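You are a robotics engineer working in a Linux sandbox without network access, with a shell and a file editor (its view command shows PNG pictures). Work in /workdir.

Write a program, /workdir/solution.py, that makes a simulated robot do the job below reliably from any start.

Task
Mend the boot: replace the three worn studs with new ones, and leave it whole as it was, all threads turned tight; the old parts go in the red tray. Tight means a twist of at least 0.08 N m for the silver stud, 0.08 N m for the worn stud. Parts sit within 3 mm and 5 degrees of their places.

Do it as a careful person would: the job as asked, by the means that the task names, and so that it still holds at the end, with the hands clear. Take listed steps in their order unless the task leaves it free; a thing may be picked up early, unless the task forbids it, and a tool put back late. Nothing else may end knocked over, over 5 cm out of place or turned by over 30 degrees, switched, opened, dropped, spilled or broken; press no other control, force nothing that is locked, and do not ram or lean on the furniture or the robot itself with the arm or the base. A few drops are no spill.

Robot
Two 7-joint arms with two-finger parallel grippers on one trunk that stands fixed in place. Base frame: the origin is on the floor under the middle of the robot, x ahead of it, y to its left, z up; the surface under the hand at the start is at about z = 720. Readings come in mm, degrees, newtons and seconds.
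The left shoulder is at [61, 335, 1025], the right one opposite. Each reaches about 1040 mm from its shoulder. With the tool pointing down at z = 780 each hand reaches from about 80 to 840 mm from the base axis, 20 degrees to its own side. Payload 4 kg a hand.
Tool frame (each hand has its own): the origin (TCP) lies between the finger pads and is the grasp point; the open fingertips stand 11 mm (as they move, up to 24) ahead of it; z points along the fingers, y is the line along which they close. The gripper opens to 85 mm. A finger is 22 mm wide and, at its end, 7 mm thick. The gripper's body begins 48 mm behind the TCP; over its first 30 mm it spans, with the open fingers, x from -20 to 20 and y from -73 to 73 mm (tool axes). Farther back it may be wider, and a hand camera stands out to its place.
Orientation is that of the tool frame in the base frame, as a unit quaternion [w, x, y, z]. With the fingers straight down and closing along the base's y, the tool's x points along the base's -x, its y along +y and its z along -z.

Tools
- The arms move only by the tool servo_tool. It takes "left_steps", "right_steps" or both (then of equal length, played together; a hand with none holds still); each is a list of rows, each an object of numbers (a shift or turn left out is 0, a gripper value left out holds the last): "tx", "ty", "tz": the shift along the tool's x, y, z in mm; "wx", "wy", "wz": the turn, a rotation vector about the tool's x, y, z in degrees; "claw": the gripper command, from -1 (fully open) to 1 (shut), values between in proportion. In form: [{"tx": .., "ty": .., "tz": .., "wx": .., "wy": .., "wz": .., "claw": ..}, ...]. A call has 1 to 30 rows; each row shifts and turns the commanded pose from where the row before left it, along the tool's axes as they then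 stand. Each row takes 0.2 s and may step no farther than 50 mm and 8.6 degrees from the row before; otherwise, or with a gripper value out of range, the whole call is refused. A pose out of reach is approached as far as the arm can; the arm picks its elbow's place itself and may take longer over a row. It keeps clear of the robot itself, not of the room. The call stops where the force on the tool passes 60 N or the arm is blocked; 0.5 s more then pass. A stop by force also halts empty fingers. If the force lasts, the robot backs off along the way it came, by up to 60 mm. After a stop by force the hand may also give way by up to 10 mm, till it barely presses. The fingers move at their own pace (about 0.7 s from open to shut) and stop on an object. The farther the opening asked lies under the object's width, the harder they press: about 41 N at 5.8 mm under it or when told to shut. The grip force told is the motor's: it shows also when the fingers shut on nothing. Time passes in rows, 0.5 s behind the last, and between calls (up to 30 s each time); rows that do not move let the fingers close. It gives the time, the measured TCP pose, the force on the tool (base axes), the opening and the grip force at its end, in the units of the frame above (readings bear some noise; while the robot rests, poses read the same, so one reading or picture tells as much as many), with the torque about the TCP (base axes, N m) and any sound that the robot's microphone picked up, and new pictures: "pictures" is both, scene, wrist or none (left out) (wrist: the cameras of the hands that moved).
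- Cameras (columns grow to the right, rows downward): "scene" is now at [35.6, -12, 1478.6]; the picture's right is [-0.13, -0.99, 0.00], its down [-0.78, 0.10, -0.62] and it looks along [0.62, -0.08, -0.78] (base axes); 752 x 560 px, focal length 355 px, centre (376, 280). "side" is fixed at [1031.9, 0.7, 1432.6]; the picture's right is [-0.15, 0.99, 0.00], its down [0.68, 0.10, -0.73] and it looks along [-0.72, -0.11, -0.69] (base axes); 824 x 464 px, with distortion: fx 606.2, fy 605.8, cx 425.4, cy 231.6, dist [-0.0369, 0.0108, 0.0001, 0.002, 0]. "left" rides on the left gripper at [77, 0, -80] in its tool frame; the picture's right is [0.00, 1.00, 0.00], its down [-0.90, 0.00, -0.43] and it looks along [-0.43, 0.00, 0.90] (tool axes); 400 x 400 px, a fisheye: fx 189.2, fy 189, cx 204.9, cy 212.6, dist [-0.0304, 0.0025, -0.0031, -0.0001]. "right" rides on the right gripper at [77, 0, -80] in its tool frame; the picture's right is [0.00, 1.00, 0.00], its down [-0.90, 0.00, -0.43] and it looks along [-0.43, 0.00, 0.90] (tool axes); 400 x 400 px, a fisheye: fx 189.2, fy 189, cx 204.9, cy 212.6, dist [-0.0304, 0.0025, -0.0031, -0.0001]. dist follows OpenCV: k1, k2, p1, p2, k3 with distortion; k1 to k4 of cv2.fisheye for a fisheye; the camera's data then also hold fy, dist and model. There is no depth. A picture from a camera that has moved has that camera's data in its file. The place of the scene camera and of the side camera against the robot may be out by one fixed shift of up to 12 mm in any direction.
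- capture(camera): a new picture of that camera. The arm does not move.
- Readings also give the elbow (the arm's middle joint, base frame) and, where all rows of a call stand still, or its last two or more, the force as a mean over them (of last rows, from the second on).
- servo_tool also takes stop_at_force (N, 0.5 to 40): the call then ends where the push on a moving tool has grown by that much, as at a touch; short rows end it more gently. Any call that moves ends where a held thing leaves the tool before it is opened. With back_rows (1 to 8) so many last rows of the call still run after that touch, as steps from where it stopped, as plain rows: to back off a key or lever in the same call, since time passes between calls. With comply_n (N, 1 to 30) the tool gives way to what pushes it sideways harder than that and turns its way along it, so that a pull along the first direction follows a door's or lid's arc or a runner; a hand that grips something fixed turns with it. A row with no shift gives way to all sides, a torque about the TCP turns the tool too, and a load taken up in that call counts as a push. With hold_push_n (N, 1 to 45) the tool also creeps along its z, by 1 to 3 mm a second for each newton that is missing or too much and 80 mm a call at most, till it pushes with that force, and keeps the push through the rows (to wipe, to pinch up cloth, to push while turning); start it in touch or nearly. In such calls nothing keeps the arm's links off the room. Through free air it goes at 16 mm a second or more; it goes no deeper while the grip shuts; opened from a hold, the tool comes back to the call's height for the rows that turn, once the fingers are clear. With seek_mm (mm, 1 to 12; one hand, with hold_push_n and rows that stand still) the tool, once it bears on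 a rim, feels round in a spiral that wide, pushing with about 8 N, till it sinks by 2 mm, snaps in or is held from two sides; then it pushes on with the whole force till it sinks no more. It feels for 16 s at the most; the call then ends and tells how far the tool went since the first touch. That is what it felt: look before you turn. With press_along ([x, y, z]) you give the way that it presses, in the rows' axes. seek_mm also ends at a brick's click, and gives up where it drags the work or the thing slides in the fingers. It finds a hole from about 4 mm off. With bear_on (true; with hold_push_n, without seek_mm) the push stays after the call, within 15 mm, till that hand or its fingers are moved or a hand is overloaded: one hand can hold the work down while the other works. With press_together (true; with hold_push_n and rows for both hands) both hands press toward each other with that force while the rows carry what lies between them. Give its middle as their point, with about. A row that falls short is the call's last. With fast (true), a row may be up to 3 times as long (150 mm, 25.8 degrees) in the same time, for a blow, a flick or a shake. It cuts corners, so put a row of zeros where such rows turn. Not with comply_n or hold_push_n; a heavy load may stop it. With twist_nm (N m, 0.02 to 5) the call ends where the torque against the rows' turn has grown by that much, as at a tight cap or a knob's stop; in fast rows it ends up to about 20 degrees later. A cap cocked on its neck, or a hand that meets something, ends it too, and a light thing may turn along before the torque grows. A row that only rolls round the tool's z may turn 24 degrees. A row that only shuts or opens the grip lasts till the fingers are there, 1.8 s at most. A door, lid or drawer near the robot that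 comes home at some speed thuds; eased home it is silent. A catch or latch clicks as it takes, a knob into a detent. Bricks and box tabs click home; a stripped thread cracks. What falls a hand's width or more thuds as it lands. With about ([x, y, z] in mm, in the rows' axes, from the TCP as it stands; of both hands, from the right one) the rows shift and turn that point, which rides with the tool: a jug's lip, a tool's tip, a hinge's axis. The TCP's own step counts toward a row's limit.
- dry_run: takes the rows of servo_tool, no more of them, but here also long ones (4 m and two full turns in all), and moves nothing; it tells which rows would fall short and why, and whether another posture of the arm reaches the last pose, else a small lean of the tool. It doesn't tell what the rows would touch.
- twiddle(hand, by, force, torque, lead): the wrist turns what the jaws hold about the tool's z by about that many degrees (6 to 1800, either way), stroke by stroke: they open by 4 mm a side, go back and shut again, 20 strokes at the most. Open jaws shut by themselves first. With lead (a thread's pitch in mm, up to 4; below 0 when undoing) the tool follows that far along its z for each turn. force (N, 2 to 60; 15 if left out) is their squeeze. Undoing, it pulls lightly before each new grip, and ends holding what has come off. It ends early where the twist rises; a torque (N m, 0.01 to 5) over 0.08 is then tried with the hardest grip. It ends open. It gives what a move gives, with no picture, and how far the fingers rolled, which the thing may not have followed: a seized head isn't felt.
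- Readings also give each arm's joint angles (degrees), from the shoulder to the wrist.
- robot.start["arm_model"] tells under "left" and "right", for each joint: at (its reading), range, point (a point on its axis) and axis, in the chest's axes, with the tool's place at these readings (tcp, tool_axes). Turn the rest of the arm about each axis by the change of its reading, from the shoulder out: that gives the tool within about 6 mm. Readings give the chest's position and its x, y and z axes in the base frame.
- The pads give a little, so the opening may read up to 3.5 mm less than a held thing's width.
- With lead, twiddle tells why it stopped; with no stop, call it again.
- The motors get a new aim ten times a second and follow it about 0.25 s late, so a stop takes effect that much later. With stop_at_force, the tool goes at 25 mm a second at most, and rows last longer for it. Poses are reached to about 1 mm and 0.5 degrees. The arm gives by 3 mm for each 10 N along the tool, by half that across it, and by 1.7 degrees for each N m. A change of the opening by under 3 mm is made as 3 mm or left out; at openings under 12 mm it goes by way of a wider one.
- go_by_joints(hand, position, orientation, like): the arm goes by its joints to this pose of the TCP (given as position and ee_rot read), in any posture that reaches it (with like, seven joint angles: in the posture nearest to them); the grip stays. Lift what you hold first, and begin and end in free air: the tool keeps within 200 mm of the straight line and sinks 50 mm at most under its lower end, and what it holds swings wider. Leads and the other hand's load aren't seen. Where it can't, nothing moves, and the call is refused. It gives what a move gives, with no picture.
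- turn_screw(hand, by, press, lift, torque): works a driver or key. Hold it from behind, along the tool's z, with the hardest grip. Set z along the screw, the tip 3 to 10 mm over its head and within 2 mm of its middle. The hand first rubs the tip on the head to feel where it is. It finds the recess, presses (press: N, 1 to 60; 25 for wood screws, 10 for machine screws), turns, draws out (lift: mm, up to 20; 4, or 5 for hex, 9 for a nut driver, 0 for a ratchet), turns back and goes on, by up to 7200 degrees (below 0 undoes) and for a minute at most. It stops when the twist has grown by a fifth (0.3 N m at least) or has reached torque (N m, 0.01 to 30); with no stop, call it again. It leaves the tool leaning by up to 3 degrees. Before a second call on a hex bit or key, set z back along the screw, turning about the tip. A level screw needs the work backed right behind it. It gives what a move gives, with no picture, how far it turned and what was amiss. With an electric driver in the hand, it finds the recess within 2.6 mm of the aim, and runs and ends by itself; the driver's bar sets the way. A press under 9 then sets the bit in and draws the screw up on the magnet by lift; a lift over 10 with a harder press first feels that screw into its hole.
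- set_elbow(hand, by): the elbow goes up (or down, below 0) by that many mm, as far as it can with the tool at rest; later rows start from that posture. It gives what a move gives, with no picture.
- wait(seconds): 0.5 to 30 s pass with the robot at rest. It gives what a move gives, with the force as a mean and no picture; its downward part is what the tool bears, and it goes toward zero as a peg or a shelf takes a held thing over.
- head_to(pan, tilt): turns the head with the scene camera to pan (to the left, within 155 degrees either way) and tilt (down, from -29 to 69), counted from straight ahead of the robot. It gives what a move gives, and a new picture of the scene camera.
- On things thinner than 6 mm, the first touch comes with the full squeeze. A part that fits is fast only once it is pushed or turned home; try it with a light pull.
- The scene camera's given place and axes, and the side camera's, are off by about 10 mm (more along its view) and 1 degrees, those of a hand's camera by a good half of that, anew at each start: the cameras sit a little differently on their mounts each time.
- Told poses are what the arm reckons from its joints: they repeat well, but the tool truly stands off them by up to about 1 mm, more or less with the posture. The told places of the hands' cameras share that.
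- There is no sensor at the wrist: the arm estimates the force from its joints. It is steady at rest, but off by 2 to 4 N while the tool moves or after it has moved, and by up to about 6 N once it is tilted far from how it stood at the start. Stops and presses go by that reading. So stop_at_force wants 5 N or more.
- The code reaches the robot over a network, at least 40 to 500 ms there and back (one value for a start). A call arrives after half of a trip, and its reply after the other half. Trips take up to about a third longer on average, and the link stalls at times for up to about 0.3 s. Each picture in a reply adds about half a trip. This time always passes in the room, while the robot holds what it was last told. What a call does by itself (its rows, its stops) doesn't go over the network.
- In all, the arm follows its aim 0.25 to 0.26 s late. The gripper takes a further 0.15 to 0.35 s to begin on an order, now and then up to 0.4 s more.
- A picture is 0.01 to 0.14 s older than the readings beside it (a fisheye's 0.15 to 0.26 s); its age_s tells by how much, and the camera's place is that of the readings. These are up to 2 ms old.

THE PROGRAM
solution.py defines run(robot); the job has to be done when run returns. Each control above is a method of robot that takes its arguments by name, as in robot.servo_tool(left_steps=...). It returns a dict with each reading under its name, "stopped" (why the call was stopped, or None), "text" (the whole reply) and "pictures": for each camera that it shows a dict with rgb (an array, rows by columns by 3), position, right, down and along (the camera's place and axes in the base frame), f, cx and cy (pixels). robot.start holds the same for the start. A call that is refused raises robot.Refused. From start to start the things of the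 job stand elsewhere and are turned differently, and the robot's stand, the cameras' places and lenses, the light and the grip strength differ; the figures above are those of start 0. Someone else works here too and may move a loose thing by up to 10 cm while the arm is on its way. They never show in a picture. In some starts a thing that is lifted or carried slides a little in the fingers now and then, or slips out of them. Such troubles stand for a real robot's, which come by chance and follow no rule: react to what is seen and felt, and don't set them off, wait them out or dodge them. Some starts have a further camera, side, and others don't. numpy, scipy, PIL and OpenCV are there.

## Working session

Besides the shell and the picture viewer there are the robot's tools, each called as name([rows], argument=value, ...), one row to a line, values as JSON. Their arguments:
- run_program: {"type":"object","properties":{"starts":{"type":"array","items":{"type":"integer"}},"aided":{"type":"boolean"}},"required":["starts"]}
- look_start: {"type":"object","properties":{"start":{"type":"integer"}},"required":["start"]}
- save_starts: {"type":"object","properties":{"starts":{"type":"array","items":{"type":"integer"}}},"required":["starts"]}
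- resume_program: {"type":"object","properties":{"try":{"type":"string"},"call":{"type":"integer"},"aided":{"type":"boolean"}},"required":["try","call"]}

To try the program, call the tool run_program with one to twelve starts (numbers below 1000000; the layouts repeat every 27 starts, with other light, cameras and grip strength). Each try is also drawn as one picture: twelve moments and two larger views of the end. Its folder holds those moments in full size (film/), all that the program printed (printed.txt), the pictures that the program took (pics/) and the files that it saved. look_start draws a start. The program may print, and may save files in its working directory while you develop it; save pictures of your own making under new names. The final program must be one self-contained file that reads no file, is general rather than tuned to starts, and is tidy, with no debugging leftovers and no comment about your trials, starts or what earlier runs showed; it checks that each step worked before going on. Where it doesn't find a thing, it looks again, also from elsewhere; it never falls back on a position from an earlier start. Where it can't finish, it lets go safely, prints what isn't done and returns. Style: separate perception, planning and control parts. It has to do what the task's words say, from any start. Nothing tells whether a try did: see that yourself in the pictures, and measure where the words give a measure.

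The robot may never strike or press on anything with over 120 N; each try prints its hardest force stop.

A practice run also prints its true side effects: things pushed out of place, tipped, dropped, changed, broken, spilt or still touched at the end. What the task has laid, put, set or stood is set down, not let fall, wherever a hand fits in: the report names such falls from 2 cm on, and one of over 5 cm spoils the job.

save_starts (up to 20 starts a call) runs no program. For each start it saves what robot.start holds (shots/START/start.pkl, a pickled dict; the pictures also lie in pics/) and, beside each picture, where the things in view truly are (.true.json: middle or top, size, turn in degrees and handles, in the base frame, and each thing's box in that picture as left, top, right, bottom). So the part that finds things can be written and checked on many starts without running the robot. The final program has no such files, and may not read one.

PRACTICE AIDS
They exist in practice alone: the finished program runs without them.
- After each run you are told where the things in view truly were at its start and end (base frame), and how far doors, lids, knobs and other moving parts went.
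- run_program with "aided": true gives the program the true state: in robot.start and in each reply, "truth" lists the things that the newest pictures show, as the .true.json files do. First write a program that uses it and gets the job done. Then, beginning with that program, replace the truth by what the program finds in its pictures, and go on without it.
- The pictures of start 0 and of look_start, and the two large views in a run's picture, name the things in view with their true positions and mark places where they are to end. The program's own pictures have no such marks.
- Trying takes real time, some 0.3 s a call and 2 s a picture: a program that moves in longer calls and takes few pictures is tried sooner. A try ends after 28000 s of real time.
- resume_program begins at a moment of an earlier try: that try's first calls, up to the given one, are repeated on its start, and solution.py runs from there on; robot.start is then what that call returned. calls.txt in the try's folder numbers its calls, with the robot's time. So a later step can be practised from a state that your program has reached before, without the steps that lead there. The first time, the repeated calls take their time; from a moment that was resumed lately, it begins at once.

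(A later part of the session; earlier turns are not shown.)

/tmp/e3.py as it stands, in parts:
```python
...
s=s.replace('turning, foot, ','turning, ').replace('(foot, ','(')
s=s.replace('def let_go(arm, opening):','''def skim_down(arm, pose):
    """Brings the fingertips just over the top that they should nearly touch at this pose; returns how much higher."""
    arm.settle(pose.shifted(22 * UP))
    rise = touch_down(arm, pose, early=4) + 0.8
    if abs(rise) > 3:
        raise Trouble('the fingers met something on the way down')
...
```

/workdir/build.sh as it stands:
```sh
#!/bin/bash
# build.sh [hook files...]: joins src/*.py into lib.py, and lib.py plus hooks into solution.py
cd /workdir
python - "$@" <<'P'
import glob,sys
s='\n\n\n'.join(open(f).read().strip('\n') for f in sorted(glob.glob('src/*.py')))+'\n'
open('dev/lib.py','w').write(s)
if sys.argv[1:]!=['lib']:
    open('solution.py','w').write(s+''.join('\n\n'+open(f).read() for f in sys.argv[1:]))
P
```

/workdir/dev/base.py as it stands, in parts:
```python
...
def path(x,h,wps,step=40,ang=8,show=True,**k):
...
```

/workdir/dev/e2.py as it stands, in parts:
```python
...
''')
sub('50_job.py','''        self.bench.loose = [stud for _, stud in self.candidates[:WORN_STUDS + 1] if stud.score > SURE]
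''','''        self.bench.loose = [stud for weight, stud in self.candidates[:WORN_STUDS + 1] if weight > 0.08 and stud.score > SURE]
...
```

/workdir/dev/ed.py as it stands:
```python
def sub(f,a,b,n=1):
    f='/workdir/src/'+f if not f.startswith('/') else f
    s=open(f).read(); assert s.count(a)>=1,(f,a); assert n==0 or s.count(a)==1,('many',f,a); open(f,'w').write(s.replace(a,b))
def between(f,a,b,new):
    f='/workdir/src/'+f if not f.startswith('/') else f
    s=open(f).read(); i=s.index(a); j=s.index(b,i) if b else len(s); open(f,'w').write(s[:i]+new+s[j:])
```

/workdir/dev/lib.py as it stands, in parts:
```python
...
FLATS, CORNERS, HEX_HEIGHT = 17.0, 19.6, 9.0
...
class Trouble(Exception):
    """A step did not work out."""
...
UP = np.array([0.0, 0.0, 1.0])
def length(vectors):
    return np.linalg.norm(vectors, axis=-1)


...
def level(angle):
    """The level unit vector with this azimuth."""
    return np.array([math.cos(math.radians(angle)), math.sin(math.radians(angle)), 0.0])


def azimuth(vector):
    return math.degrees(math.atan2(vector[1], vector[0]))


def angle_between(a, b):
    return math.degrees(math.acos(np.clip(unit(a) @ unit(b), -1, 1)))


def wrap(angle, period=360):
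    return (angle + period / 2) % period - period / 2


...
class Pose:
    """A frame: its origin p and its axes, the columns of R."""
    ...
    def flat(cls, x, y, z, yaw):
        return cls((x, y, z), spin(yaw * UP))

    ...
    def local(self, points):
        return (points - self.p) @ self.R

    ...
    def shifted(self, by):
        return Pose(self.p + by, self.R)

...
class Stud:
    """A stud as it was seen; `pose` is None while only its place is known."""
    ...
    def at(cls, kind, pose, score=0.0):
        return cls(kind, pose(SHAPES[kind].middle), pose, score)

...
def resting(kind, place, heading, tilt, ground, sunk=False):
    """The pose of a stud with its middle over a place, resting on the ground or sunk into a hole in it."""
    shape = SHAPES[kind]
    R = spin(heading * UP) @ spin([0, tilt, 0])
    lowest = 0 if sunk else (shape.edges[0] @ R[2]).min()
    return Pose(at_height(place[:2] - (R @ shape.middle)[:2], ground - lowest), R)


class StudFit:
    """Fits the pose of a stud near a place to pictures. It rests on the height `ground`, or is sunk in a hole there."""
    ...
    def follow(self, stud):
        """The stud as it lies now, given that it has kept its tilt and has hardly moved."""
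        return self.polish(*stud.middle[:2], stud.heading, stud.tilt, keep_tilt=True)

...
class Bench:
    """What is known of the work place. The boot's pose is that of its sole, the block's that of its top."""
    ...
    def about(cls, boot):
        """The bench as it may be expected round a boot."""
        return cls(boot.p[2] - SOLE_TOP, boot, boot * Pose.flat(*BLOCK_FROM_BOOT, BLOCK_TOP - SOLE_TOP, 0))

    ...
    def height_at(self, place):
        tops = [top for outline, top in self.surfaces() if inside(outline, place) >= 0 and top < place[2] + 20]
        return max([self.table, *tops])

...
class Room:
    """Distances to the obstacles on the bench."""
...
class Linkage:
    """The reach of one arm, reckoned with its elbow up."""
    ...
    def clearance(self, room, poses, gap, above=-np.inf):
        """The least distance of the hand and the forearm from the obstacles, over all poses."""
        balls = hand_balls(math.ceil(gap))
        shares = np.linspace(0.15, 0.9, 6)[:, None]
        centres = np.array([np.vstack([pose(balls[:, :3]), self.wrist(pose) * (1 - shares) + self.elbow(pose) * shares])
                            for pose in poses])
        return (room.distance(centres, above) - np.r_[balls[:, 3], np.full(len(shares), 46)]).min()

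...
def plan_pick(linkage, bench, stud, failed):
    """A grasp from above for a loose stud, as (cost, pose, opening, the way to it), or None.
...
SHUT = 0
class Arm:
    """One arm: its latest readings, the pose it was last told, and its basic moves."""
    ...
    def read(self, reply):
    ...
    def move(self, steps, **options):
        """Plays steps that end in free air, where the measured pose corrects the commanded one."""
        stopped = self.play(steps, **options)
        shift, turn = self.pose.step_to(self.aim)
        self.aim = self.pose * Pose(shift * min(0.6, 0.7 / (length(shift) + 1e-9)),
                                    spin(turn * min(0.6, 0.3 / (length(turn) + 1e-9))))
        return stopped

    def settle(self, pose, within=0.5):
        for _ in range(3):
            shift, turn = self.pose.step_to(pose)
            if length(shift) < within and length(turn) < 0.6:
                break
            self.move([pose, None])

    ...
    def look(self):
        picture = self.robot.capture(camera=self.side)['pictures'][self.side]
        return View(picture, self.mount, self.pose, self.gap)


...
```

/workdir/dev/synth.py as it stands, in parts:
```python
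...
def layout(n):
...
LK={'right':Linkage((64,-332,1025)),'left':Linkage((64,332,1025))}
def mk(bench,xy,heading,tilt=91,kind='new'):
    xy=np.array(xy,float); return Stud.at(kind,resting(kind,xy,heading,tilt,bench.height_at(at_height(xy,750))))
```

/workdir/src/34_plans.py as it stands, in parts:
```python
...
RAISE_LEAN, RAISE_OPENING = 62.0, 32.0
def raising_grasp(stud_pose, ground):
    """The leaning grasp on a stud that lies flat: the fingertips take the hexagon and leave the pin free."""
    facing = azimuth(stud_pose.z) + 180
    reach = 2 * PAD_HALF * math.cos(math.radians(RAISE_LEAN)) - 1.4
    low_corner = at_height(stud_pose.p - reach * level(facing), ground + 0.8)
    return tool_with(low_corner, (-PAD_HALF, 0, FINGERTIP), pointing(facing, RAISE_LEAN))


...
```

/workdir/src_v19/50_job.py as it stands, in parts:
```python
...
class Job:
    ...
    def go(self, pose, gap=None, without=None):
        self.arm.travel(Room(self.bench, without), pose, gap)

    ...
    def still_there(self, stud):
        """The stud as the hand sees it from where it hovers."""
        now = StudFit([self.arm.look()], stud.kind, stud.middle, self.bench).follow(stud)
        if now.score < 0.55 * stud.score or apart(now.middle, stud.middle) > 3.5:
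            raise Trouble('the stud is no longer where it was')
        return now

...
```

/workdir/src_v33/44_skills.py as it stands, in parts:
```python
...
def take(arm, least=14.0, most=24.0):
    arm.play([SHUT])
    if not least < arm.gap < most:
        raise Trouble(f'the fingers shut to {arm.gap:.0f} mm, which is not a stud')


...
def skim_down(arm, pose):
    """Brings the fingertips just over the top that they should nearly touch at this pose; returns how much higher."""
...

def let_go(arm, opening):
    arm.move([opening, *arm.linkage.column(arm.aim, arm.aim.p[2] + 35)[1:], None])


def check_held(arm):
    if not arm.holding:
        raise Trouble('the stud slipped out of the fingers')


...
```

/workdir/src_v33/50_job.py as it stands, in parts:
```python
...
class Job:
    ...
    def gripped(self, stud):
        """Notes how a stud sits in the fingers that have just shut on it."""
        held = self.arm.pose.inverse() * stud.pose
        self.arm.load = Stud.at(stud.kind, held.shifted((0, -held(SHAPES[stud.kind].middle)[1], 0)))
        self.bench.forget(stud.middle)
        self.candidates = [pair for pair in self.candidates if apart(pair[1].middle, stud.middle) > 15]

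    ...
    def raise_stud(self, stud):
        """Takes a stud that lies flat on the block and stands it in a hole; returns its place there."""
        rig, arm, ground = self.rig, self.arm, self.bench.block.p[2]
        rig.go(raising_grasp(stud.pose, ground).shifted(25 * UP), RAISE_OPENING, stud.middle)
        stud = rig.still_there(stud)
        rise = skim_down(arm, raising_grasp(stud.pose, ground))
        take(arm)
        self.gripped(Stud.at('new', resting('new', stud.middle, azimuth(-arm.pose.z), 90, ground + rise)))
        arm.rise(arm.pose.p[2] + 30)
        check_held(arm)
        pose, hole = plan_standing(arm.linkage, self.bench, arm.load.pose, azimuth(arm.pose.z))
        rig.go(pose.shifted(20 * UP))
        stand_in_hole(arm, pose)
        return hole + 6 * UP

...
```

View /workdir/m1.png

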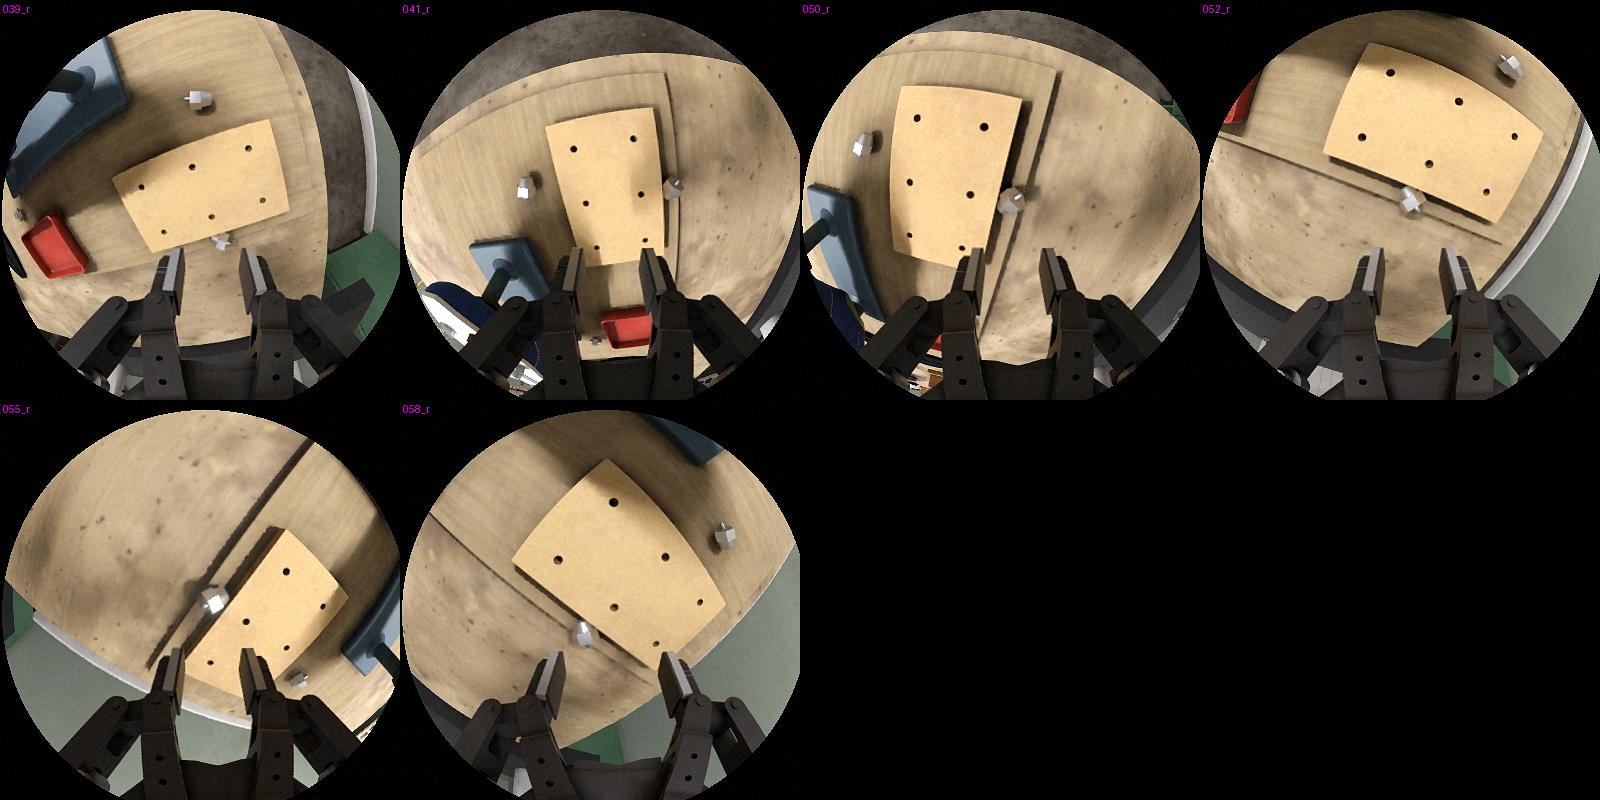

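```bash
cd /workdir/dev && cat > t179.py <<'P'
from synth import *
import lib
bench,S=layout(17)
real=lib.free_to_shut; lk=LK['right']
for tilt in (111,91):
  for h in (58,148,238,328):
    st=mk(bench,(459,-165),h,tilt); room=Room(bench,st.middle); g=bench.height_at(st.middle)
    d=lambda b: b and f"{b[0]:.1f}/o{b[2]:.0f}/l{angle_between(b[1].z,-UP):.0f}/f{azimuth(b[1].R[:,0]):.0f}/{b[1].local(st.middle).round()}/c{lk.clearance(room,[b[1]],b[2],g+1):.0f} {real(lk,room,b[1],b[2],g)}"
    lib.free_to_shut=lambda *a: True
    a=plan_pick(lk,bench,st,[])
    lib.free_to_shut=real
    print(tilt,h,st.middle.round(),d(a),'->',d(plan_pick(lk,bench,st,[])))
P
time python t179.py
```

```text
111 58 [ 459. -165.  738.] 14.0/o61/l7/f43/[  1. -16.  19.]/c1 False -> 18.1/o36/l0/f0/[ 4.  1. 16.]/c3 True
111 148 [ 459. -165.  738.] 14.4/o61/l9/f-17/[-1. 16. 20.]/c1 False -> 16.1/o61/l40/f163/[ 4. 16. 20.]/c1 True
111 238 [ 459. -165.  738.] 14.0/o61/l7/f43/[ -1. -16.  19.]/c1 False -> 16.8/o36/l0/f0/[ 7. -1. 16.]/c6 True
111 328 [ 459. -165.  738.] 14.1/o26/l5/f-17/[ 9.  0. 17.]/c1 True -> 14.1/o26/l5/f-17/[ 9.  0. 17.]/c1 True
91 58 [ 459. -165.  738.] 9.7/o37/l0/f-2/[ 7.  1. 17.]/c4 True -> 9.7/o37/l0/f-2/[ 7.  1. 17.]/c4 True
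91 148 [ 459. -165.  738.] 8.3/o35/l0/f0/[ 6. -1. 17.]/c4 True -> 8.3/o35/l0/f0/[ 6. -1. 17.]/c4 True
91 238 [ 459. -165.  738.] 9.3/o36/l0/f0/[ 6. -1. 17.]/c5 True -> 9.3/o36/l0/f0/[ 6. -1. 17.]/c5 True
91 328 [ 459. -165.  738.] 10.5/o35/l0/f-2/[ 4.  1. 17.]/c2 True -> 10.5/o35/l0/f-2/[ 4.  1. 17.]/c2 True
real	0m35.375s
user	0m35.279s
sys	0m0.276s
```

```bash
cd /workdir && python - <<'P'
import sys; sys.path.insert(0,'dev')
from ed import *
sub('44_skills.py','''def let_go(''','''def take_lying(arm, pose):
    """Takes a lying stud's hexagon with leaning fingertips; returns how far beyond `pose` they had to go.

    Tips that fall short would shoot the stud off, so they first try it gently from a little farther back.
    """
    ahead = level(azimuth(pose.z))
    for beyond in (0, 2, 4):
        arm.settle(pose.shifted((beyond - 1.5) * ahead))
        arm.play([FLATS + 0.5])
        caught = arm.gap > FLATS + 1.5
        arm.play([CORNERS + 6])
        if caught:
            arm.settle(pose.shifted(beyond * ahead))
            take(arm)
            return beyond * ahead
    raise Trouble('the fingertips do not catch the stud')


def let_go(''')
sub('50_job.py','''        rise = skim_down(arm, raising_grasp(stud.pose, ground))
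        take(arm)
        self.gripped(Stud.at('new', resting('new', stud.middle, azimuth(-arm.pose.z), 90, ground + rise)))
''','''        grasp = raising_grasp(stud.pose, ground)
        rise = skim_down(arm, grasp)
        place = stud.middle + take_lying(arm, grasp.shifted(rise * UP))
        self.gripped(Stud.at('new', resting('new', place, azimuth(-arm.pose.z), 90, ground + rise)))
''')
P
cat > dev/hook_sq3.py <<'P'
def _true(robot, arm, tag):
    o = robot.capture(camera='right')
    S = [t for t in o['truth'] if t['name'] == 'silver stud' and t['centre'][2] < 800]
    t = min(S, key=lambda t: length(np.array(t['centre']) - arm.pose.p))
    print(tag, 'gap', arm.gap, 'true', t['centre'], t['tilt'], 'in tool', arm.pose.local(np.array(t['centre'])).round(1))
    return np.array(t['centre'])
def run(robot):
    arm = Arm.__new__(Arm); arm.robot, arm.side, arm.mirror = robot, 'right', np.ones(7)
    arm.linkage = Linkage((61, -335, 1025)); arm.parked = arm.closed = False; arm.load = None
    arm.read(robot.wait(seconds=0.5)); arm.aim = arm.pose
    arm.mount = np.array(MOUNT)
    bench = Bench.about(Pose.flat(665, -15, 852, -90))
    stud = Stud.at('new', resting('new', np.array(PLACE), HEADING, 93, 741))
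    stud = StudFit([arm.look()], 'new', stud.middle, bench).follow(stud)
    _true(robot, arm, f'hover, fit {stud.middle.round(1)} {stud.heading:.0f}')
    pose = raising_grasp(stud.pose, 741)
    rise = skim_down(arm, pose); pose = pose.shifted(rise * UP); way = level(azimuth(pose.z))
    play = arm.play; gaps = []
    def logged(steps, **k):
        r = play(steps, **k)
        if steps == [FLATS + 0.5]: gaps.append((round(float((arm.pose.p - pose.p) @ way), 1), arm.gap))
        return r
    arm.play = logged
    for ahead in AHEADS:
        gaps.clear()
        try:
            r = take_lying(arm, pose.shifted(ahead * way))
        except Trouble as t:
            r = np.zeros(3); print(t)
        _true(robot, arm, f'{ahead:.1f}: beyond {r @ way:.0f} at {((arm.pose.p - pose.p) @ way).round(1)} {gaps}')
        if arm.gap < 14: break
        arm.play([32])
MOUNT, PLACE, HEADING = [0.8, 2.4, -9.7, 0.6, 0.2, -0.1], (514.9, -137.8, 749.3), -236
AHEADS = np.arange(0.5, -4.1, -0.35)
P
./build.sh dev/hook_sq3.py
```

```text
(no output)
```

resume_program(try="033_start172", call=62, aided=true)

```text
start 172: the program ran to its end; ended at 182 s after 46 calls; force stops 0; side effects: none; picture: runs/040_start172/film.png
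truly, at the start (base frame, mm): silver stud middle [532.0, -56.0, 737.0], turned 61.0 degrees; silver stud middle [686.0, 93.0, 858.0], turned -90.0 degrees; silver stud middle [634.0, -50.0, 858.0], turned -90.0 degrees; silver stud middle [757.0, 11.0, 737.0], turned 81.0 degrees; silver stud middle [576.0, -245.0, 737.0], turned -31.0 degrees; silver stud middle [693.0, -107.0, 858.0], turned -90.0 degrees; worn stud middle [644.0, 93.0, 856.0], turned -90.0 degrees; worn stud middle [693.0, -50.0, 856.0], turned -90.0 degrees; worn stud middle [641.0, -107.0, 856.0], turned -90.0 degrees; stud tray top [515.0, 155.0, 733.0], turned -90.0 degrees; red tray middle [515.0, 155.0, 740.0], turned -90.0 degrees; new rubber outsole middle [620.0, 320.0, 731.0], turned -180.0 degrees; blue football boot middle [665.0, -15.0, 790.0], turned -90.0 degrees; stud changing board middle [615.0, -15.0, 730.0], turned -90.0 degrees
truly, at the end (base frame, mm): silver stud middle [614.0, -206.0, 737.0], turned 22.0 degrees; silver stud middle [686.0, 93.0, 858.0], turned -90.0 degrees; silver stud middle [634.0, -50.0, 858.0], turned -90.0 degrees; silver stud middle [757.0, 11.0, 737.0], turned 81.0 degrees; silver stud middle [576.0, -245.0, 737.0], turned -31.0 degrees; silver stud middle [693.0, -107.0, 858.0], turned -90.0 degrees; worn stud middle [644.0, 93.0, 856.0], turned -90.0 degrees; worn stud middle [693.0, -50.0, 856.0], turned -90.0 degrees; worn stud middle [641.0, -107.0, 856.0], turned -90.0 degrees; stud tray top [515.0, 155.0, 733.0], turned -90.0 degrees; stud changing board middle [615.0, -15.0, 730.0], turned -90.0 degrees; blue football boot middle [665.0, -15.0, 790.0], turned -90.0 degrees; lasted black shoe middle [515.0, 590.0, 786.0], turned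 -90.0 degrees; red tray middle [515.0, 155.0, 740.0], turned -90.0 degrees; soling cradle middle [515.0, 590.0, 754.0], turned -90.0 degrees; new rubber outsole middle [620.0, 320.0, 731.0], turned -180.0 degrees
hover, fit [ 514.8 -137.8  749.6] -236 gap 32.4 true [515.0, -139.0, 749.0] 91 in tool [-24.6   1.1  36. ]
0.5: beyond 0 at 0.2 [(-0.5, 19.2)] gap 19.2 true [516.0, -138.0, 749.0] 92 in tool [-2.3 -0.2 23.5]
0.2: beyond 0 at 0.0 [(-1.6, 18.7)] gap 19.2 true [516.0, -139.0, 750.0] 92 in tool [-1.  -0.2 23.8]
the fingers shut to 0 mm, which is not a stud
-0.2: beyond 0 at 3.7 [(-1.4, 16.8), (0.3, 17.5), (3.2, 19.9)] gap 0.0 true [615.0, -205.0, 738.0] 94 in tool [ 39.6 -44.3 123.4]
```

```bash
cd /workdir && cat > dev/hook_sq3.py <<'P'
def _true(robot, arm):
    o = robot.capture(camera='right')
    S = [t for t in o['truth'] if t['name'] == 'silver stud' and t['centre'][2] < 800]
    t = min(S, key=lambda t: length(np.array(t['centre']) - arm.pose.p))
    return np.array(t['centre'])
def run(robot):
    arm = Arm.__new__(Arm); arm.robot, arm.side, arm.mirror = robot, 'right', np.ones(7)
    arm.linkage = Linkage((61, -335, 1025)); arm.parked = arm.closed = False; arm.load = None
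    arm.read(robot.wait(seconds=0.5)); arm.aim = arm.pose
    arm.mount = np.array(MOUNT)
    bench = Bench.about(Pose.flat(665, -15, 852, -90))
    stud = Stud.at('new', resting('new', np.array(PLACE), HEADING, 93, 741))
    stud = StudFit([arm.look()], 'new', stud.middle, bench).follow(stud)
    for ahead, more in TRIALS:
        arm.move([raising_grasp(stud.pose, 741).shifted(25 * UP), None, None])
        stud = StudFit([arm.look()], 'new', stud.middle, bench).follow(stud)
        before = _true(robot, arm)
        pose = raising_grasp(stud.pose, 741)
        rise = skim_down(arm, pose); pose = pose.shifted(rise * UP); way = level(azimuth(pose.z))
        goal = pose.shifted(ahead * way); arm.move([goal, None]); arm.settle(goal, 0.25)
        at = (arm.pose.p - pose.p) @ way
        arm.play([FLATS + 0.5]); g = arm.gap; arm.play([26]); text = ''
        if g > 18.5 and more:
            goal = arm.pose.shifted(more * way); arm.move([goal, None]); arm.settle(goal, 0.25)
            arm.play([SHUT]); text = f'hard at {(arm.pose.p - pose.p) @ way:.1f}: {arm.gap}'
        let_go(arm, 32)
        after = _true(robot, arm)
        seed = Stud.at('new', resting('new', after, stud.heading, 93, 741))
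        now = max((StudFit([v], 'new', after, bench).follow(Stud.at('new', resting('new', after, stud.heading + d, 93, 741))) for v in [arm.look()] for d in (0, -25, 25)), key=lambda s: s.score)
        print(f'fit-true {(stud.middle - before) @ way:.1f} at {at:.1f} gap {g} {text} moved {length(after - before):.0f} fit {(now.middle - stud.middle) @ way:.1f} {wrap(now.heading - stud.heading):.0f} s{now.score:.1f}')
        if length(after - before) > 25: break
        stud = now
MOUNT, PLACE, HEADING = [0.8, 2.4, -9.7, 0.6, 0.2, -0.1], (514.9, -137.8, 749.3), -236
TRIALS = [(a, 1.0) for a in (-0.5, -0.8, -1.1, -1.3, -1.5, -1.7, -1.9, -2.2, -2.6, -3.0, -1.0, -1.2, -1.4, -1.6)]
P
./build.sh dev/hook_sq3.py
```

```text
(no output)
```

resume_program(try="033_start172", call=62, aided=true)

```text
start 172: the program ran to its end; ended at 208 s after 70 calls; force stops 0; side effects: none; picture: runs/041_start172/film.png
truly, at the start (base frame, mm): silver stud middle [532.0, -56.0, 737.0], turned 61.0 degrees; silver stud middle [686.0, 93.0, 858.0], turned -90.0 degrees; silver stud middle [634.0, -50.0, 858.0], turned -90.0 degrees; silver stud middle [757.0, 11.0, 737.0], turned 81.0 degrees; silver stud middle [576.0, -245.0, 737.0], turned -31.0 degrees; silver stud middle [693.0, -107.0, 858.0], turned -90.0 degrees; worn stud middle [644.0, 93.0, 856.0], turned -90.0 degrees; worn stud middle [693.0, -50.0, 856.0], turned -90.0 degrees; worn stud middle [641.0, -107.0, 856.0], turned -90.0 degrees; stud tray top [515.0, 155.0, 733.0], turned -90.0 degrees; red tray middle [515.0, 155.0, 740.0], turned -90.0 degrees; new rubber outsole middle [620.0, 320.0, 731.0], turned -180.0 degrees; blue football boot middle [665.0, -15.0, 790.0], turned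 -90.0 degrees; stud changing board middle [615.0, -15.0, 730.0], turned -90.0 degrees
truly, at the end (base frame, mm): silver stud middle [578.0, -212.0, 737.0], turned 132.0 degrees; silver stud middle [686.0, 93.0, 858.0], turned -90.0 degrees; silver stud middle [634.0, -50.0, 858.0], turned -90.0 degrees; silver stud middle [757.0, 11.0, 737.0], turned 81.0 degrees; silver stud middle [576.0, -245.0, 737.0], turned -31.0 degrees; silver stud middle [693.0, -107.0, 858.0], turned -90.0 degrees; worn stud middle [644.0, 93.0, 856.0], turned -90.0 degrees; worn stud middle [693.0, -50.0, 856.0], turned -90.0 degrees; worn stud middle [641.0, -107.0, 856.0], turned -90.0 degrees; stud tray top [515.0, 155.0, 733.0], turned -90.0 degrees; stud changing board middle [615.0, -15.0, 730.0], turned -90.0 degrees; blue football boot middle [665.0, -15.0, 790.0], turned -90.0 degrees; lasted black shoe middle [515.0, 590.0, 786.0], turned -90.0 degrees; red tray middle [515.0, 155.0, 740.0], turned -90.0 degrees; soling cradle middle [515.0, 590.0, 754.0], turned -90.0 degrees; new rubber outsole middle [620.0, 320.0, 731.0], turned -180.0 degrees
fit-true -1.3 at -0.4 gap 19.2 hard at 0.3: 19.2 moved 1 fit -0.2 0 s1.2
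fit-true -1.1 at -1.4 gap 17.5  moved 1 fit 1.3 -7 s1.2
fit-true -0.8 at -1.3 gap 27.6 hard at 0.7: 0.0 moved 97 fit 93.9 12 s1.2
```

```bash
cd /workdir && sed -i 's/arm.play(\[FLATS + 0.5\]); g = arm.gap; arm.play(\[26\]); text = ..$/arm.play([FLATS + 0.5]); g0 = arm.gap; arm.play([None] * 3); g = arm.gap; arm.play([26]); text = f"(first {g0}, open {arm.gap})"/; s/text = f.hard at/text += f'"'"' hard at/' dev/hook_sq3.py && grep -n "text" dev/hook_sq3.py && ./build.sh dev/hook_sq3.py; sed -n 60,75p runs/041_start172/calls.txt | head -3; tail -22 runs/041_start172/calls.txt
```

```text
22:        arm.play([FLATS + 0.5]); g0 = arm.gap; arm.play([None] * 3); g = arm.gap; arm.play([26]); text = f"(first {g0}, open {arm.gap})"
25:            arm.play([SHUT]); text += f' hard at {(arm.pose.p - pose.p) @ way:.1f}: {arm.gap}'
30:        print(f'fit-true {(stud.middle - before) @ way:.1f} at {at:.1f} gap {g} {text} moved {length(after - before):.0f} fit {(now.middle - stud.middle) @ way:.1f} {wrap(now.heading - stud.heading):.0f} s{now.score:.1f}')
60 128.7 s capture
61 133.3 s servo_tool
62 133.4 s capture
111 183.8 s capture
112 184.1 s capture
113 185.2 s servo_tool
114 186.2 s servo_tool
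115 187.8 s servo_tool
116 190.4 s servo_tool
117 191.4 s servo_tool
118 192.4 s servo_tool
119 193.4 s servo_tool
120 194.5 s servo_tool
121 195.5 s servo_tool
122 196.5 s servo_tool
123 197.5 s servo_tool
124 199.3 s servo_tool
125 201.3 s servo_tool
126 202.3 s servo_tool
127 203.3 s servo_tool
128 204.3 s servo_tool
129 205.5 s servo_tool
130 207.5 s servo_tool
131 207.7 s capture
132 207.8 s capture
```

resume_program(try="033_start172", call=62, aided=true)

```text
start 172: the program ran to its end; ended at 430 s after 282 calls; force stops 0; side effects: none; picture: runs/042_start172/film.png
truly, at the start (base frame, mm): silver stud middle [532.0, -56.0, 737.0], turned 61.0 degrees; silver stud middle [686.0, 93.0, 858.0], turned -90.0 degrees; silver stud middle [634.0, -50.0, 858.0], turned -90.0 degrees; silver stud middle [757.0, 11.0, 737.0], turned 81.0 degrees; silver stud middle [576.0, -245.0, 737.0], turned -31.0 degrees; silver stud middle [693.0, -107.0, 858.0], turned -90.0 degrees; worn stud middle [644.0, 93.0, 856.0], turned -90.0 degrees; worn stud middle [693.0, -50.0, 856.0], turned -90.0 degrees; worn stud middle [641.0, -107.0, 856.0], turned -90.0 degrees; stud tray top [515.0, 155.0, 733.0], turned -90.0 degrees; red tray middle [515.0, 155.0, 740.0], turned -90.0 degrees; new rubber outsole middle [620.0, 320.0, 731.0], turned -180.0 degrees; blue football boot middle [665.0, -15.0, 790.0], turned -90.0 degrees; stud changing board middle [615.0, -15.0, 730.0], turned -90.0 degrees
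truly, at the end (base frame, mm): silver stud middle [530.0, -162.0, 749.0], turned 69.0 degrees; silver stud middle [686.0, 93.0, 858.0], turned -90.0 degrees; silver stud middle [634.0, -50.0, 858.0], turned -90.0 degrees; silver stud middle [757.0, 11.0, 737.0], turned 81.0 degrees; silver stud middle [576.0, -245.0, 737.0], turned -31.0 degrees; silver stud middle [693.0, -107.0, 858.0], turned -90.0 degrees; worn stud middle [644.0, 93.0, 856.0], turned -90.0 degrees; worn stud middle [693.0, -50.0, 856.0], turned -90.0 degrees; worn stud middle [641.0, -107.0, 856.0], turned -90.0 degrees; stud tray top [515.0, 155.0, 733.0], turned -90.0 degrees; stud changing board middle [615.0, -15.0, 730.0], turned -90.0 degrees; blue football boot middle [665.0, -15.0, 790.0], turned -90.0 degrees; lasted black shoe middle [515.0, 590.0, 786.0], turned -90.0 degrees; soling cradle middle [515.0, 590.0, 754.0], turned -90.0 degrees; red tray middle [515.0, 155.0, 740.0], turned -90.0 degrees; new rubber outsole middle [620.0, 320.0, 731.0], turned -180.0 degrees
fit-true -1.4 at -0.8 gap 19.2 (first 19.2, open 26.4) hard at 0.5: 19.2 moved 1 fit 0.1 -2 s1.1
fit-true -1.1 at -1.3 gap 17.3 (first 13.2, open 25.9) moved 9 fit 9.2 1 s1.2
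fit-true -1.6 at -1.8 gap 18.7 (first 18.7, open 26.4) hard at 0.4: 19.2 moved 1 fit 0.2 -3 s1.2
fit-true -0.9 at -1.5 gap 17.5 (first 17.5, open 25.7) moved 2 fit 1.6 6 s1.1
fit-true -1.5 at -1.3 gap 17.5 (first 17.5, open 25.7) moved 1 fit 0.7 -8 s1.2
fit-true -1.2 at -1.6 gap 17.5 (first 17.5, open 25.7) moved 0 fit 0.7 -7 s1.2
fit-true -0.7 at -2.1 gap 17.5 (first 17.5, open 25.7) moved 1 fit 0.7 -6 s1.2
fit-true -1.3 at -2.2 gap 17.5 (first 17.5, open 25.7) moved 1 fit 0.5 -4 s1.2
fit-true -1.3 at -2.8 gap 17.5 (first 17.5, open 25.7) moved 1 fit 0.3 -1 s1.2
fit-true -1.3 at -3.1 gap 17.5 (first 17.5, open 25.7) moved 0 fit -0.1 0 s1.2
fit-true -1.2 at -1.2 gap 17.5 (first 17.5, open 25.7) moved 2 fit 1.3 -3 s1.1
fit-true -1.6 at -1.6 gap 18.7 (first 18.7, open 26.4) hard at -0.3: 19.2 moved 0 fit 0.2 -2 s1.1
fit-true -1.5 at -1.1 gap 18.0 (first 7.9, open 25.9) moved 15 fit 15.9 -54 s1.2
fit-true -0.5 at 4.3 gap 19.7 (first 19.7, open 25.7) hard at 5.5: 19.7 moved 3 fit -0.1 -1 s1.2
```

```bash
cd /workdir && python - <<'P'
import sys; sys.path.insert(0,'dev')
from ed import *
between('44_skills.py','def take_lying(','def let_go(','''def take_lying(arm, pose):
    """Takes a lying stud's hexagon with the leaning fingertips, and tells whether they caught it.

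    Tips that fall short would shoot the stud off, so they first try it gently from a little farther back.
    """
    arm.settle(pose.shifted(-1.2 * level(azimuth(pose.z))), 0.25)
    arm.play([FLATS + 0.5, None, None, None])
    if not FLATS + 1.5 < arm.gap < CORNERS + 1:
        return False
    arm.play([CORNERS + 6])
    arm.settle(pose, 0.25)
    take(arm)
    return True


''')
between('50_job.py','    def raise_stud(','        arm.rise(arm.pose.p[2] + 30)\n        check_held(arm)\n        pose, hole','''    def grip_leaning(self, stud):
        """Grips a stud that lies flat on the block, with the hand leaning over its cone."""
        rig, arm, ground = self.rig, self.arm, self.bench.block.p[2]
        for farther in (0, 1.2, 2.4):
            rig.go(raising_grasp(stud.pose, ground).shifted(25 * UP), RAISE_OPENING, stud.middle)
            stud = rig.still_there(stud)
            grasp = raising_grasp(stud.pose.shifted(-farther * stud.pose.z), ground)
            rise = skim_down(arm, grasp)
            if take_lying(arm, grasp.shifted(rise * UP)):
                self.gripped(Stud.at('new', resting('new', stud.middle, azimuth(-arm.pose.z), 90, ground + rise)))
                return
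            let_go(arm, RAISE_OPENING)
        raise Trouble('the fingertips do not catch the stud')

    def raise_stud(self, stud):
        """Takes a stud that lies flat on the block and stands it in a hole; returns its place there."""
        rig, arm = self.rig, self.arm
        self.grip_leaning(stud)
''')
P
sed -n '/def grip_leaning/,/def stand_new_stud/p' src/50_job.py; cat dev/hook_log.py; cat dev/hook_trace.py
```

```text
    def grip_leaning(self, stud):
        """Grips a stud that lies flat on the block, with the hand leaning over its cone."""
        rig, arm, ground = self.rig, self.arm, self.bench.block.p[2]
        for farther in (0, 1.2, 2.4):
            rig.go(raising_grasp(stud.pose, ground).shifted(25 * UP), RAISE_OPENING, stud.middle)
            stud = rig.still_there(stud)
            grasp = raising_grasp(stud.pose.shifted(-farther * stud.pose.z), ground)
            rise = skim_down(arm, grasp)
            if take_lying(arm, grasp.shifted(rise * UP)):
                self.gripped(Stud.at('new', resting('new', stud.middle, azimuth(-arm.pose.z), 90, ground + rise)))
                return
            let_go(arm, RAISE_OPENING)
        raise Trouble('the fingertips do not catch the stud')

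    def raise_stud(self, stud):
        """Takes a stud that lies flat on the block and stands it in a hole; returns its place there."""
        rig, arm = self.rig, self.arm
        self.grip_leaning(stud)
        arm.rise(arm.pose.p[2] + 30)
        check_held(arm)
        pose, hole = plan_standing(arm.linkage, self.bench, arm.load.pose, azimuth(arm.pose.z))
        rig.go(pose.shifted(20 * UP))
        stand_in_hole(arm, pose)
        return hole + 6 * UP

    def stand_new_stud(self):
# ---- dev only: logging wrapper
import pickle, traceback, time
import builtins
_out = []
def note(*a): _out.append(' '.join(str(v) for v in a))
class Spy:
    def __init__(s, robot):
        s._r = robot; s.start = robot.start; s.Refused = robot.Refused; s.log = []; s.tag = ''; s.last = dict(robot.start); s.verbose = True
    def __getattr__(s, name):
        f = getattr(s._r, name)
        def call(**k):
            o = f(**k)
            s.last.update({a: b for a, b in o.items() if a not in ('pictures', 'truth', 'text')})
            for cam, pic in (o.get('pictures') or {}).items():
                s.log.append(dict(tag=s.tag, cam=cam, pic=pic, truth=o.get('truth'), state={a: b for a, b in s.last.items() if a.startswith(('left', 'right', 'time'))}))
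            if s.verbose and name != 'capture':
                h = k.get('hand') or ('left' if 'left_steps' in k else 'right')
                note('  .', name[:5], h[0], len(k.get(h + '_steps', [])), {a: b for a, b in k.items() if 'steps' not in a and a != 'hand'} or '', 't', o.get('time_s'), o.get(h + '_position'), 'F', o.get(h + '_ft_force'), 'Mz', (o.get(h + '_moment') or [0] * 3)[2], 'g', o.get(h + '_finger_gap'), 'J', [round(v) for v in o.get(h + '_joint angles', [])], (o['stopped'] or '')[:110], o.get('sound') or '')
            return o
        return call
    def save(s): pickle.dump(s.log, open('log.pkl', 'wb')); open('trace.txt', 'w').write('\n'.join(_out) + '\n')
def _traced(owner, name, show=None):
    f = getattr(owner, name) if owner else globals()[name]
    def g(*a, **k):
        if owner in (Job, Rig): note('>>', name, *[x for x in a[1:] if isinstance(x, (int, str))]); SPY.tag = name
        elif owner is None and not show: note(' >', name)
        try: r = f(*a, **k)
        except Trouble as t: note('!!', name, t); raise
        except Exception: note('!!', name, 'EXC', traceback.format_exc()[-700:]); raise
        if show: note('  =', name, show(r, *a))
        return r
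    if owner: setattr(owner, name, g)
    else: globals()[name] = g
def _st(s, *a): return s and f'{s.kind} {s.middle.round(1)} h{wrap(s.heading):.0f} t{s.tilt:.0f} s{s.score:.2f}'
def _po(p): return f'{p.p.round(1)} f{swing_and_facing(p.R)[1]:.0f} lean{angle_between(p.z, -UP):.0f}'
for n in 'take_stock pick lay_on_block raise_stud stand_new_stud put_in_tray count_strays clear_stray reach_stud remove_worn bring_new resume_new advance begin review recover end'.split(): _traced(Job, n)
for n in 'find_bench measure_camera feel_block survey still_there look_in_tray check_tray inspect_socket'.split(): _traced(Rig, n)
_traced(Rig, 'examine', _st)
for n in ('stand_in_hole', 'unscrew', 'start_thread', 'descend'): _traced(None, n)
_traced(None, 'tighten', lambda r, *a: r); _traced(None, 'seated', lambda r, *a: r); _traced(None, 'touch_down', lambda r, *a: round(r, 1))
_traced(StudFit, 'follow', _st); _traced(None, 'plan_turning', lambda r, *a: (r.lean, round(r.low), round(r.high)))
_traced(None, 'fit_loose_stud', _st); _traced(None, 'fit_seated_stud', _st)
_traced(None, 'find_studs', lambda r, *a: [f'{w:.2f} ' + (_st(s) if s.pose else str(s.middle.round())) for w, s in r[:5]]); _traced(None, 'plan_pick', lambda r, *a: r and (round(r[0], 1), _po(r[1]), round(r[2]))); _traced(None, 'plan_laying', lambda r, *a: _po(r))
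_traced(None, 'plan_drop', lambda r, *a: _po(r[0])); _traced(None, 'plan_standing', lambda r, *a: _po(r[0])); _traced(None, 'find_tray', lambda r, *a: r and (r.p.round(1), round(r.yaw)))
_traced(None, 'tray_contents', lambda r, *a: r and np.round(r).tolist()); _traced(None, 'empty_socket', lambda r, v, p: r is not None and (r.round(1), (r - p).round(1)))
_traced(None, 'fit_block', lambda r, *a: (r[0].p.round(1), round(r[0].yaw, 1), r[1].round(1))); _traced(None, 'search_boot', lambda r, *a: (round(r[0], 2), r[1] and r[1].p.round(1)))
_traced(None, 'plan_reaching_in', lambda r, *a: r and (round(r[0], 1), _po(r[1]), round(r[2])))
_traced(None, 'brownness', lambda r, *a: r.round(2))
_traced(None, 'comes_free', lambda r, *a: r)
def _inhand(arm, why):
    if not arm.holding or 'truth' not in SPY.start: return
    tag = SPY.tag; SPY.tag = 'held ' + why
    o = arm.robot.capture(camera=arm.side); SPY.tag = tag
    S = [t for t in o.get('truth') or [] if t['name'] in ('silver stud', 'worn stud')]
    t = min(S, key=lambda t: length(np.array(t['centre']) - arm.pose.p), default=None)
    note('  = held', why, t and (arm.pose.local(np.array(t['centre'])).round(1), t['tilt']), 'thought', arm.load and (arm.load.middle.round(1), round(angle_between(arm.pose.R @ arm.load.pose.z, UP))))
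_g = Job.gripped
def _gr(s, stud): _g(s, stud); _inhand(s.arm, 'grip')
Job.gripped = _gr
_tr = Arm.travel
def _trav(s, *a, **k): _tr(s, *a, **k); _inhand(s, 'travel')
Arm.travel = _trav
_run = run
def run(robot):
    global SPY
    SPY = Spy(robot)
    try: _run(SPY)
    except Exception: t = traceback.format_exc(); note(t); print(t[-500:])
    finally: SPY.save()
```

```bash
cd /workdir && sed -n 1,66p src/20_view.py; cat src/22_boot.py
```

```text
# ======================================================================================================
# Perception: pictures
# ======================================================================================================

class View:
    """A picture and the camera that took it.

    `mount` is the camera's error on its mount (a shift and a turn along its own axes); it is shared by
    all pictures of one camera. `tool` and `gap` tell where the gripper was, for a hand's camera.
    """

    def __init__(self, picture, mount=None, tool=None, gap=FULLY_OPEN):
        self.rgb = picture['rgb'].astype(np.float32)
        self.told = Pose(picture['position'], np.array([picture[k] for k in ('right', 'down', 'along')]).T)
        self.focal = np.array([picture['f'], picture.get('fy', picture['f'])])
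        self.centre = np.array([picture['cx'], picture['cy']])
        self.fisheye = picture['dist'] if picture.get('model') == 'fisheye' else None
        self.tool, self.gap = tool, gap
        self.remount(np.zeros(6) if mount is None else mount)

    def remount(self, mount):
        self.camera = self.told * Pose(mount[:3], spin(mount[3:]))
        self.derived = {}

    def project(self, points):
        seen = self.camera.local(points)
        across = length(seen[..., :2]) + 1e-9
        angle = np.arctan2(across, seen[..., 2])
        if self.fisheye is None:
            radius = np.tan(np.minimum(angle, 1.5))
        else:
            angle = np.minimum(angle, 1.5)
            radius = angle * np.polyval([*self.fisheye[::-1], 1], angle ** 2)
        return self.centre + self.focal * seen[..., :2] * (radius / across)[..., None]

    def sample(self, image, points):
        """The values of an image of this view where it shows the points."""
        return lookup(image, self.project(points))

    def layer(self, make):
        """An image derived from this one by `make`, computed once."""
        if make not in self.derived:
            self.derived[make] = make(self)
        return self.derived[make]

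    def shows(self, points):
        return self.sample(self.layer(open_part), points) > 0.99

    def pixel_size(self, point):
        return length(point - self.camera.p) / self.focal[0]


def lookup(image, pixels):
    flat = pixels.reshape(-1, 2).astype(np.float32)
    values = cv2.remap(image, np.resize(flat, (len(flat) // 512 + 1, 512, 2)), None, cv2.INTER_LINEAR)
    return values.reshape(-1, *image.shape[2:])[:len(flat)].reshape(pixels.shape[:-1] + image.shape[2:])


def open_part(view):
    """1 where the picture shows the room, 0 on its rim and on the gripper."""
    mask = np.zeros(view.rgb.shape[:2], np.uint8)
    mask[2:-2, 2:-2] = 1
    if view.fisheye is not None:
        rows, columns = np.indices(mask.shape)
        mask[np.hypot(columns - view.centre[0], rows - view.centre[1]) > view.focal[0] * 1.0] = 0
    if view.tool is not None:
# ======================================================================================================
# Perception: the boot and the block
# ======================================================================================================

def sole_pattern(yaw, cell):
    """How bright the sole and its surroundings look from above, and the part of that image which counts."""
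    size = 2 * math.ceil(165 / cell) + 1

    def pixels(outline):
        return Pose.flat(0, 0, 0, yaw)(outline)[:, :2] / cell + size // 2

    pattern = drawn((size, size), pixels(SOLE))
    reach = 2 * round(16 / cell) + 1
    counts = cv2.dilate(pattern, cv2.getStructuringElement(cv2.MORPH_ELLIPSE, (reach, reach)))
    drawn(None, pixels(box(*STRIPE)), 0.4, pattern)
    for socket in SOCKETS:
        drawn(None, pixels(socket + ring(9)), 0.4, pattern)
    return blur(pattern, 0.7), counts


def match_sole(view, z, xs, ys, yaws):
    """The best match of the sole in one picture: (score, pose)."""
    cell = xs[1] - xs[0]
    margin = math.ceil(165 / cell)
    wide = [np.arange(-margin, len(values) + margin) * cell + values[0] for values in (xs, ys)]
    points = at_height(grid(*wide), z)
    shown = view.shows(points).astype(np.float32)
    blue = view.sample(view.rgb, points)[..., 2] * shown

    def summed(image, kernel):
        return cv2.matchTemplate(image, kernel, cv2.TM_CCORR)

    best = (0.0, None)
    for yaw in yaws:
        pattern, counts = sole_pattern(yaw, cell)
        pattern *= counts
        area = summed(shown, counts) + 1
        sum_blue, sum_pattern = summed(blue, counts), summed(shown, pattern)
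        together = summed(blue, pattern) - sum_blue * sum_pattern / area
        spread_blue = summed(blue ** 2, counts) - sum_blue ** 2 / area
        spread_pattern = summed(shown, pattern ** 2) - sum_pattern ** 2 / area
        score = together / np.sqrt((np.abs(spread_blue) + 100 * area) * (np.abs(spread_pattern) + 1))
        score *= np.sqrt(area / counts.sum())
        row, column = np.unravel_index(score.argmax(), score.shape)
        if score[row, column] > best[0]:
            best = (float(score[row, column]), Pose.flat(xs[column], ys[row], z, yaw))
    return best


def search_boot(view, z):
    """Searches one picture for the boot anywhere within reach: (score, pose of its sole)."""
    score, pose = match_sole(view, z, np.arange(300, 950, 6.0), np.arange(-750, 750, 6.0), range(0, 360, 8))
    for cell, turn in ((3.0, 2.0), (1.0, 0.5)):
        if pose is not None:
            steps = np.arange(-3, 4)
            xs, ys = pose.p[:2, None] + cell * steps
            score, pose = match_sole(view, z, xs, ys, pose.yaw + turn * steps)
    return score, pose


def dark_dots(view):
    """By what share each pixel is darker than its surroundings."""
    red = view.rgb[..., 0]
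    around = cv2.medianBlur(red.astype(np.uint8), 19).astype(np.float32)
    return blur(np.clip(1 - (red + 5) / (around + 5), 0, 1) * (around > 30), 0.8) * view.layer(open_part)


def dot_at(view, place, radius, least=0.25):
    """The middle of the dark dot of this radius nearest to a place, in pixels; None if there is none."""
    size = radius / view.pixel_size(place)
    half = math.ceil(3 * size + 3)
    column, row = view.project(place).round().astype(int)
    window = np.s_[max(row - half, 0):row + half + 1, max(column - half, 0):column + half + 1]
    dots = view.layer(dark_dots)[window]
    if dots.shape != (2 * half + 1, 2 * half + 1):
        return None
    offsets = grid(*[np.arange(-half, half + 1)] * 2)
    peak = np.unravel_index((dots * (length(offsets) < 2 * size + 1)).argmax(), dots.shape)
    labels, _ = ndimage.label(dots > 0.35 * dots[peak])
    blob = labels == labels[peak]
    if (dots[peak] < least or blob.sum() > 2.2 * math.pi * (size + 1) ** 2
            or not view.layer(open_part)[window][ndimage.binary_dilation(blob)].all()):
        return None
    weights = np.clip(dots / dots[peak] - 0.35, 0, 0.25) * blob
    return (column, row) + (offsets * weights[..., None]).sum((0, 1)) / weights.sum()


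def ray_hit(view, pixel, near):
    """The place at the height of `near`, and close to it, that shows at a pixel."""
    fit = least_squares(lambda xy: view.project(at_height(xy, near[2])) - pixel, near[:2])
    return at_height(fit.x, near[2])


def empty_socket(views, place):
    """The middle of the empty socket near a place, or None if the pictures show none."""
    dots = [(view, dot_at(view, place, 3.0, least=0.6)) for view in views]
    hits = [ray_hit(view, pixel, place) for view, pixel in dots if pixel is not None]
    return np.mean(hits, axis=0) if len(hits) == len(views) and np.ptp(hits, axis=0).max() < 3 else None


def holes_in(view, block, search=24):
    """The block's holes in one picture: (places on the block, pixels)."""
    shifts = at_height(grid(*[np.arange(-search, search + 1, 1.5)] * 2), 0).reshape(-1, 3)
    dots = cv2.dilate(view.layer(dark_dots), np.ones((3, 3)))
    scores = view.sample(dots, block(HOLES) + shifts[:, None]).sum(1) - 0.005 * length(shifts)
    found = [(hole, dot_at(view, block(hole) + shifts[scores.argmax()], 2.5)) for hole in HOLES]
    found = [pair for pair in found if pair[1] is not None]
    return tuple(map(np.array, zip(*found))) if len(found) >= 3 else None


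def fit_block(views, guess, mount=None):
    """The block's pose from its holes, and the mount error of the camera that saw them, unless that is given.

    The views are left with that mount error.
    """
    sightings = [(view, holes_in(view, guess)) for view in views]
    sightings = [(view, *holes) for view, holes in sightings if holes]
    if len(sightings) < (3 if mount is None else 1):
        raise Trouble("the block's holes are not to be seen")

    def unpack(values):
        return Pose.flat(*values[:2], guess.p[2], values[2]), values[3:] if mount is None else mount

    def misses(values):
        block, error = unpack(values)
        pixels = []
        for view, holes, seen in sightings:
            view.remount(error)
            pixels.append((view.project(block(holes)) - seen).ravel())
        return np.concatenate([*pixels, error * 0.3 / (6, 6, 6, 0.7, 0.7, 0.7)])

    start = [*guess.p[:2], guess.yaw, *np.zeros(6 if mount is None else 0)]
    fit = least_squares(misses, start, loss='cauchy', f_scale=0.7)
    if np.median(np.abs(misses(fit.x)[:-6])) > 1.2:
        raise Trouble("the dots seen do not fit the block's holes")
    block, error = unpack(fit.x)
    for view in views:
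        view.remount(error)
    return block, error
```

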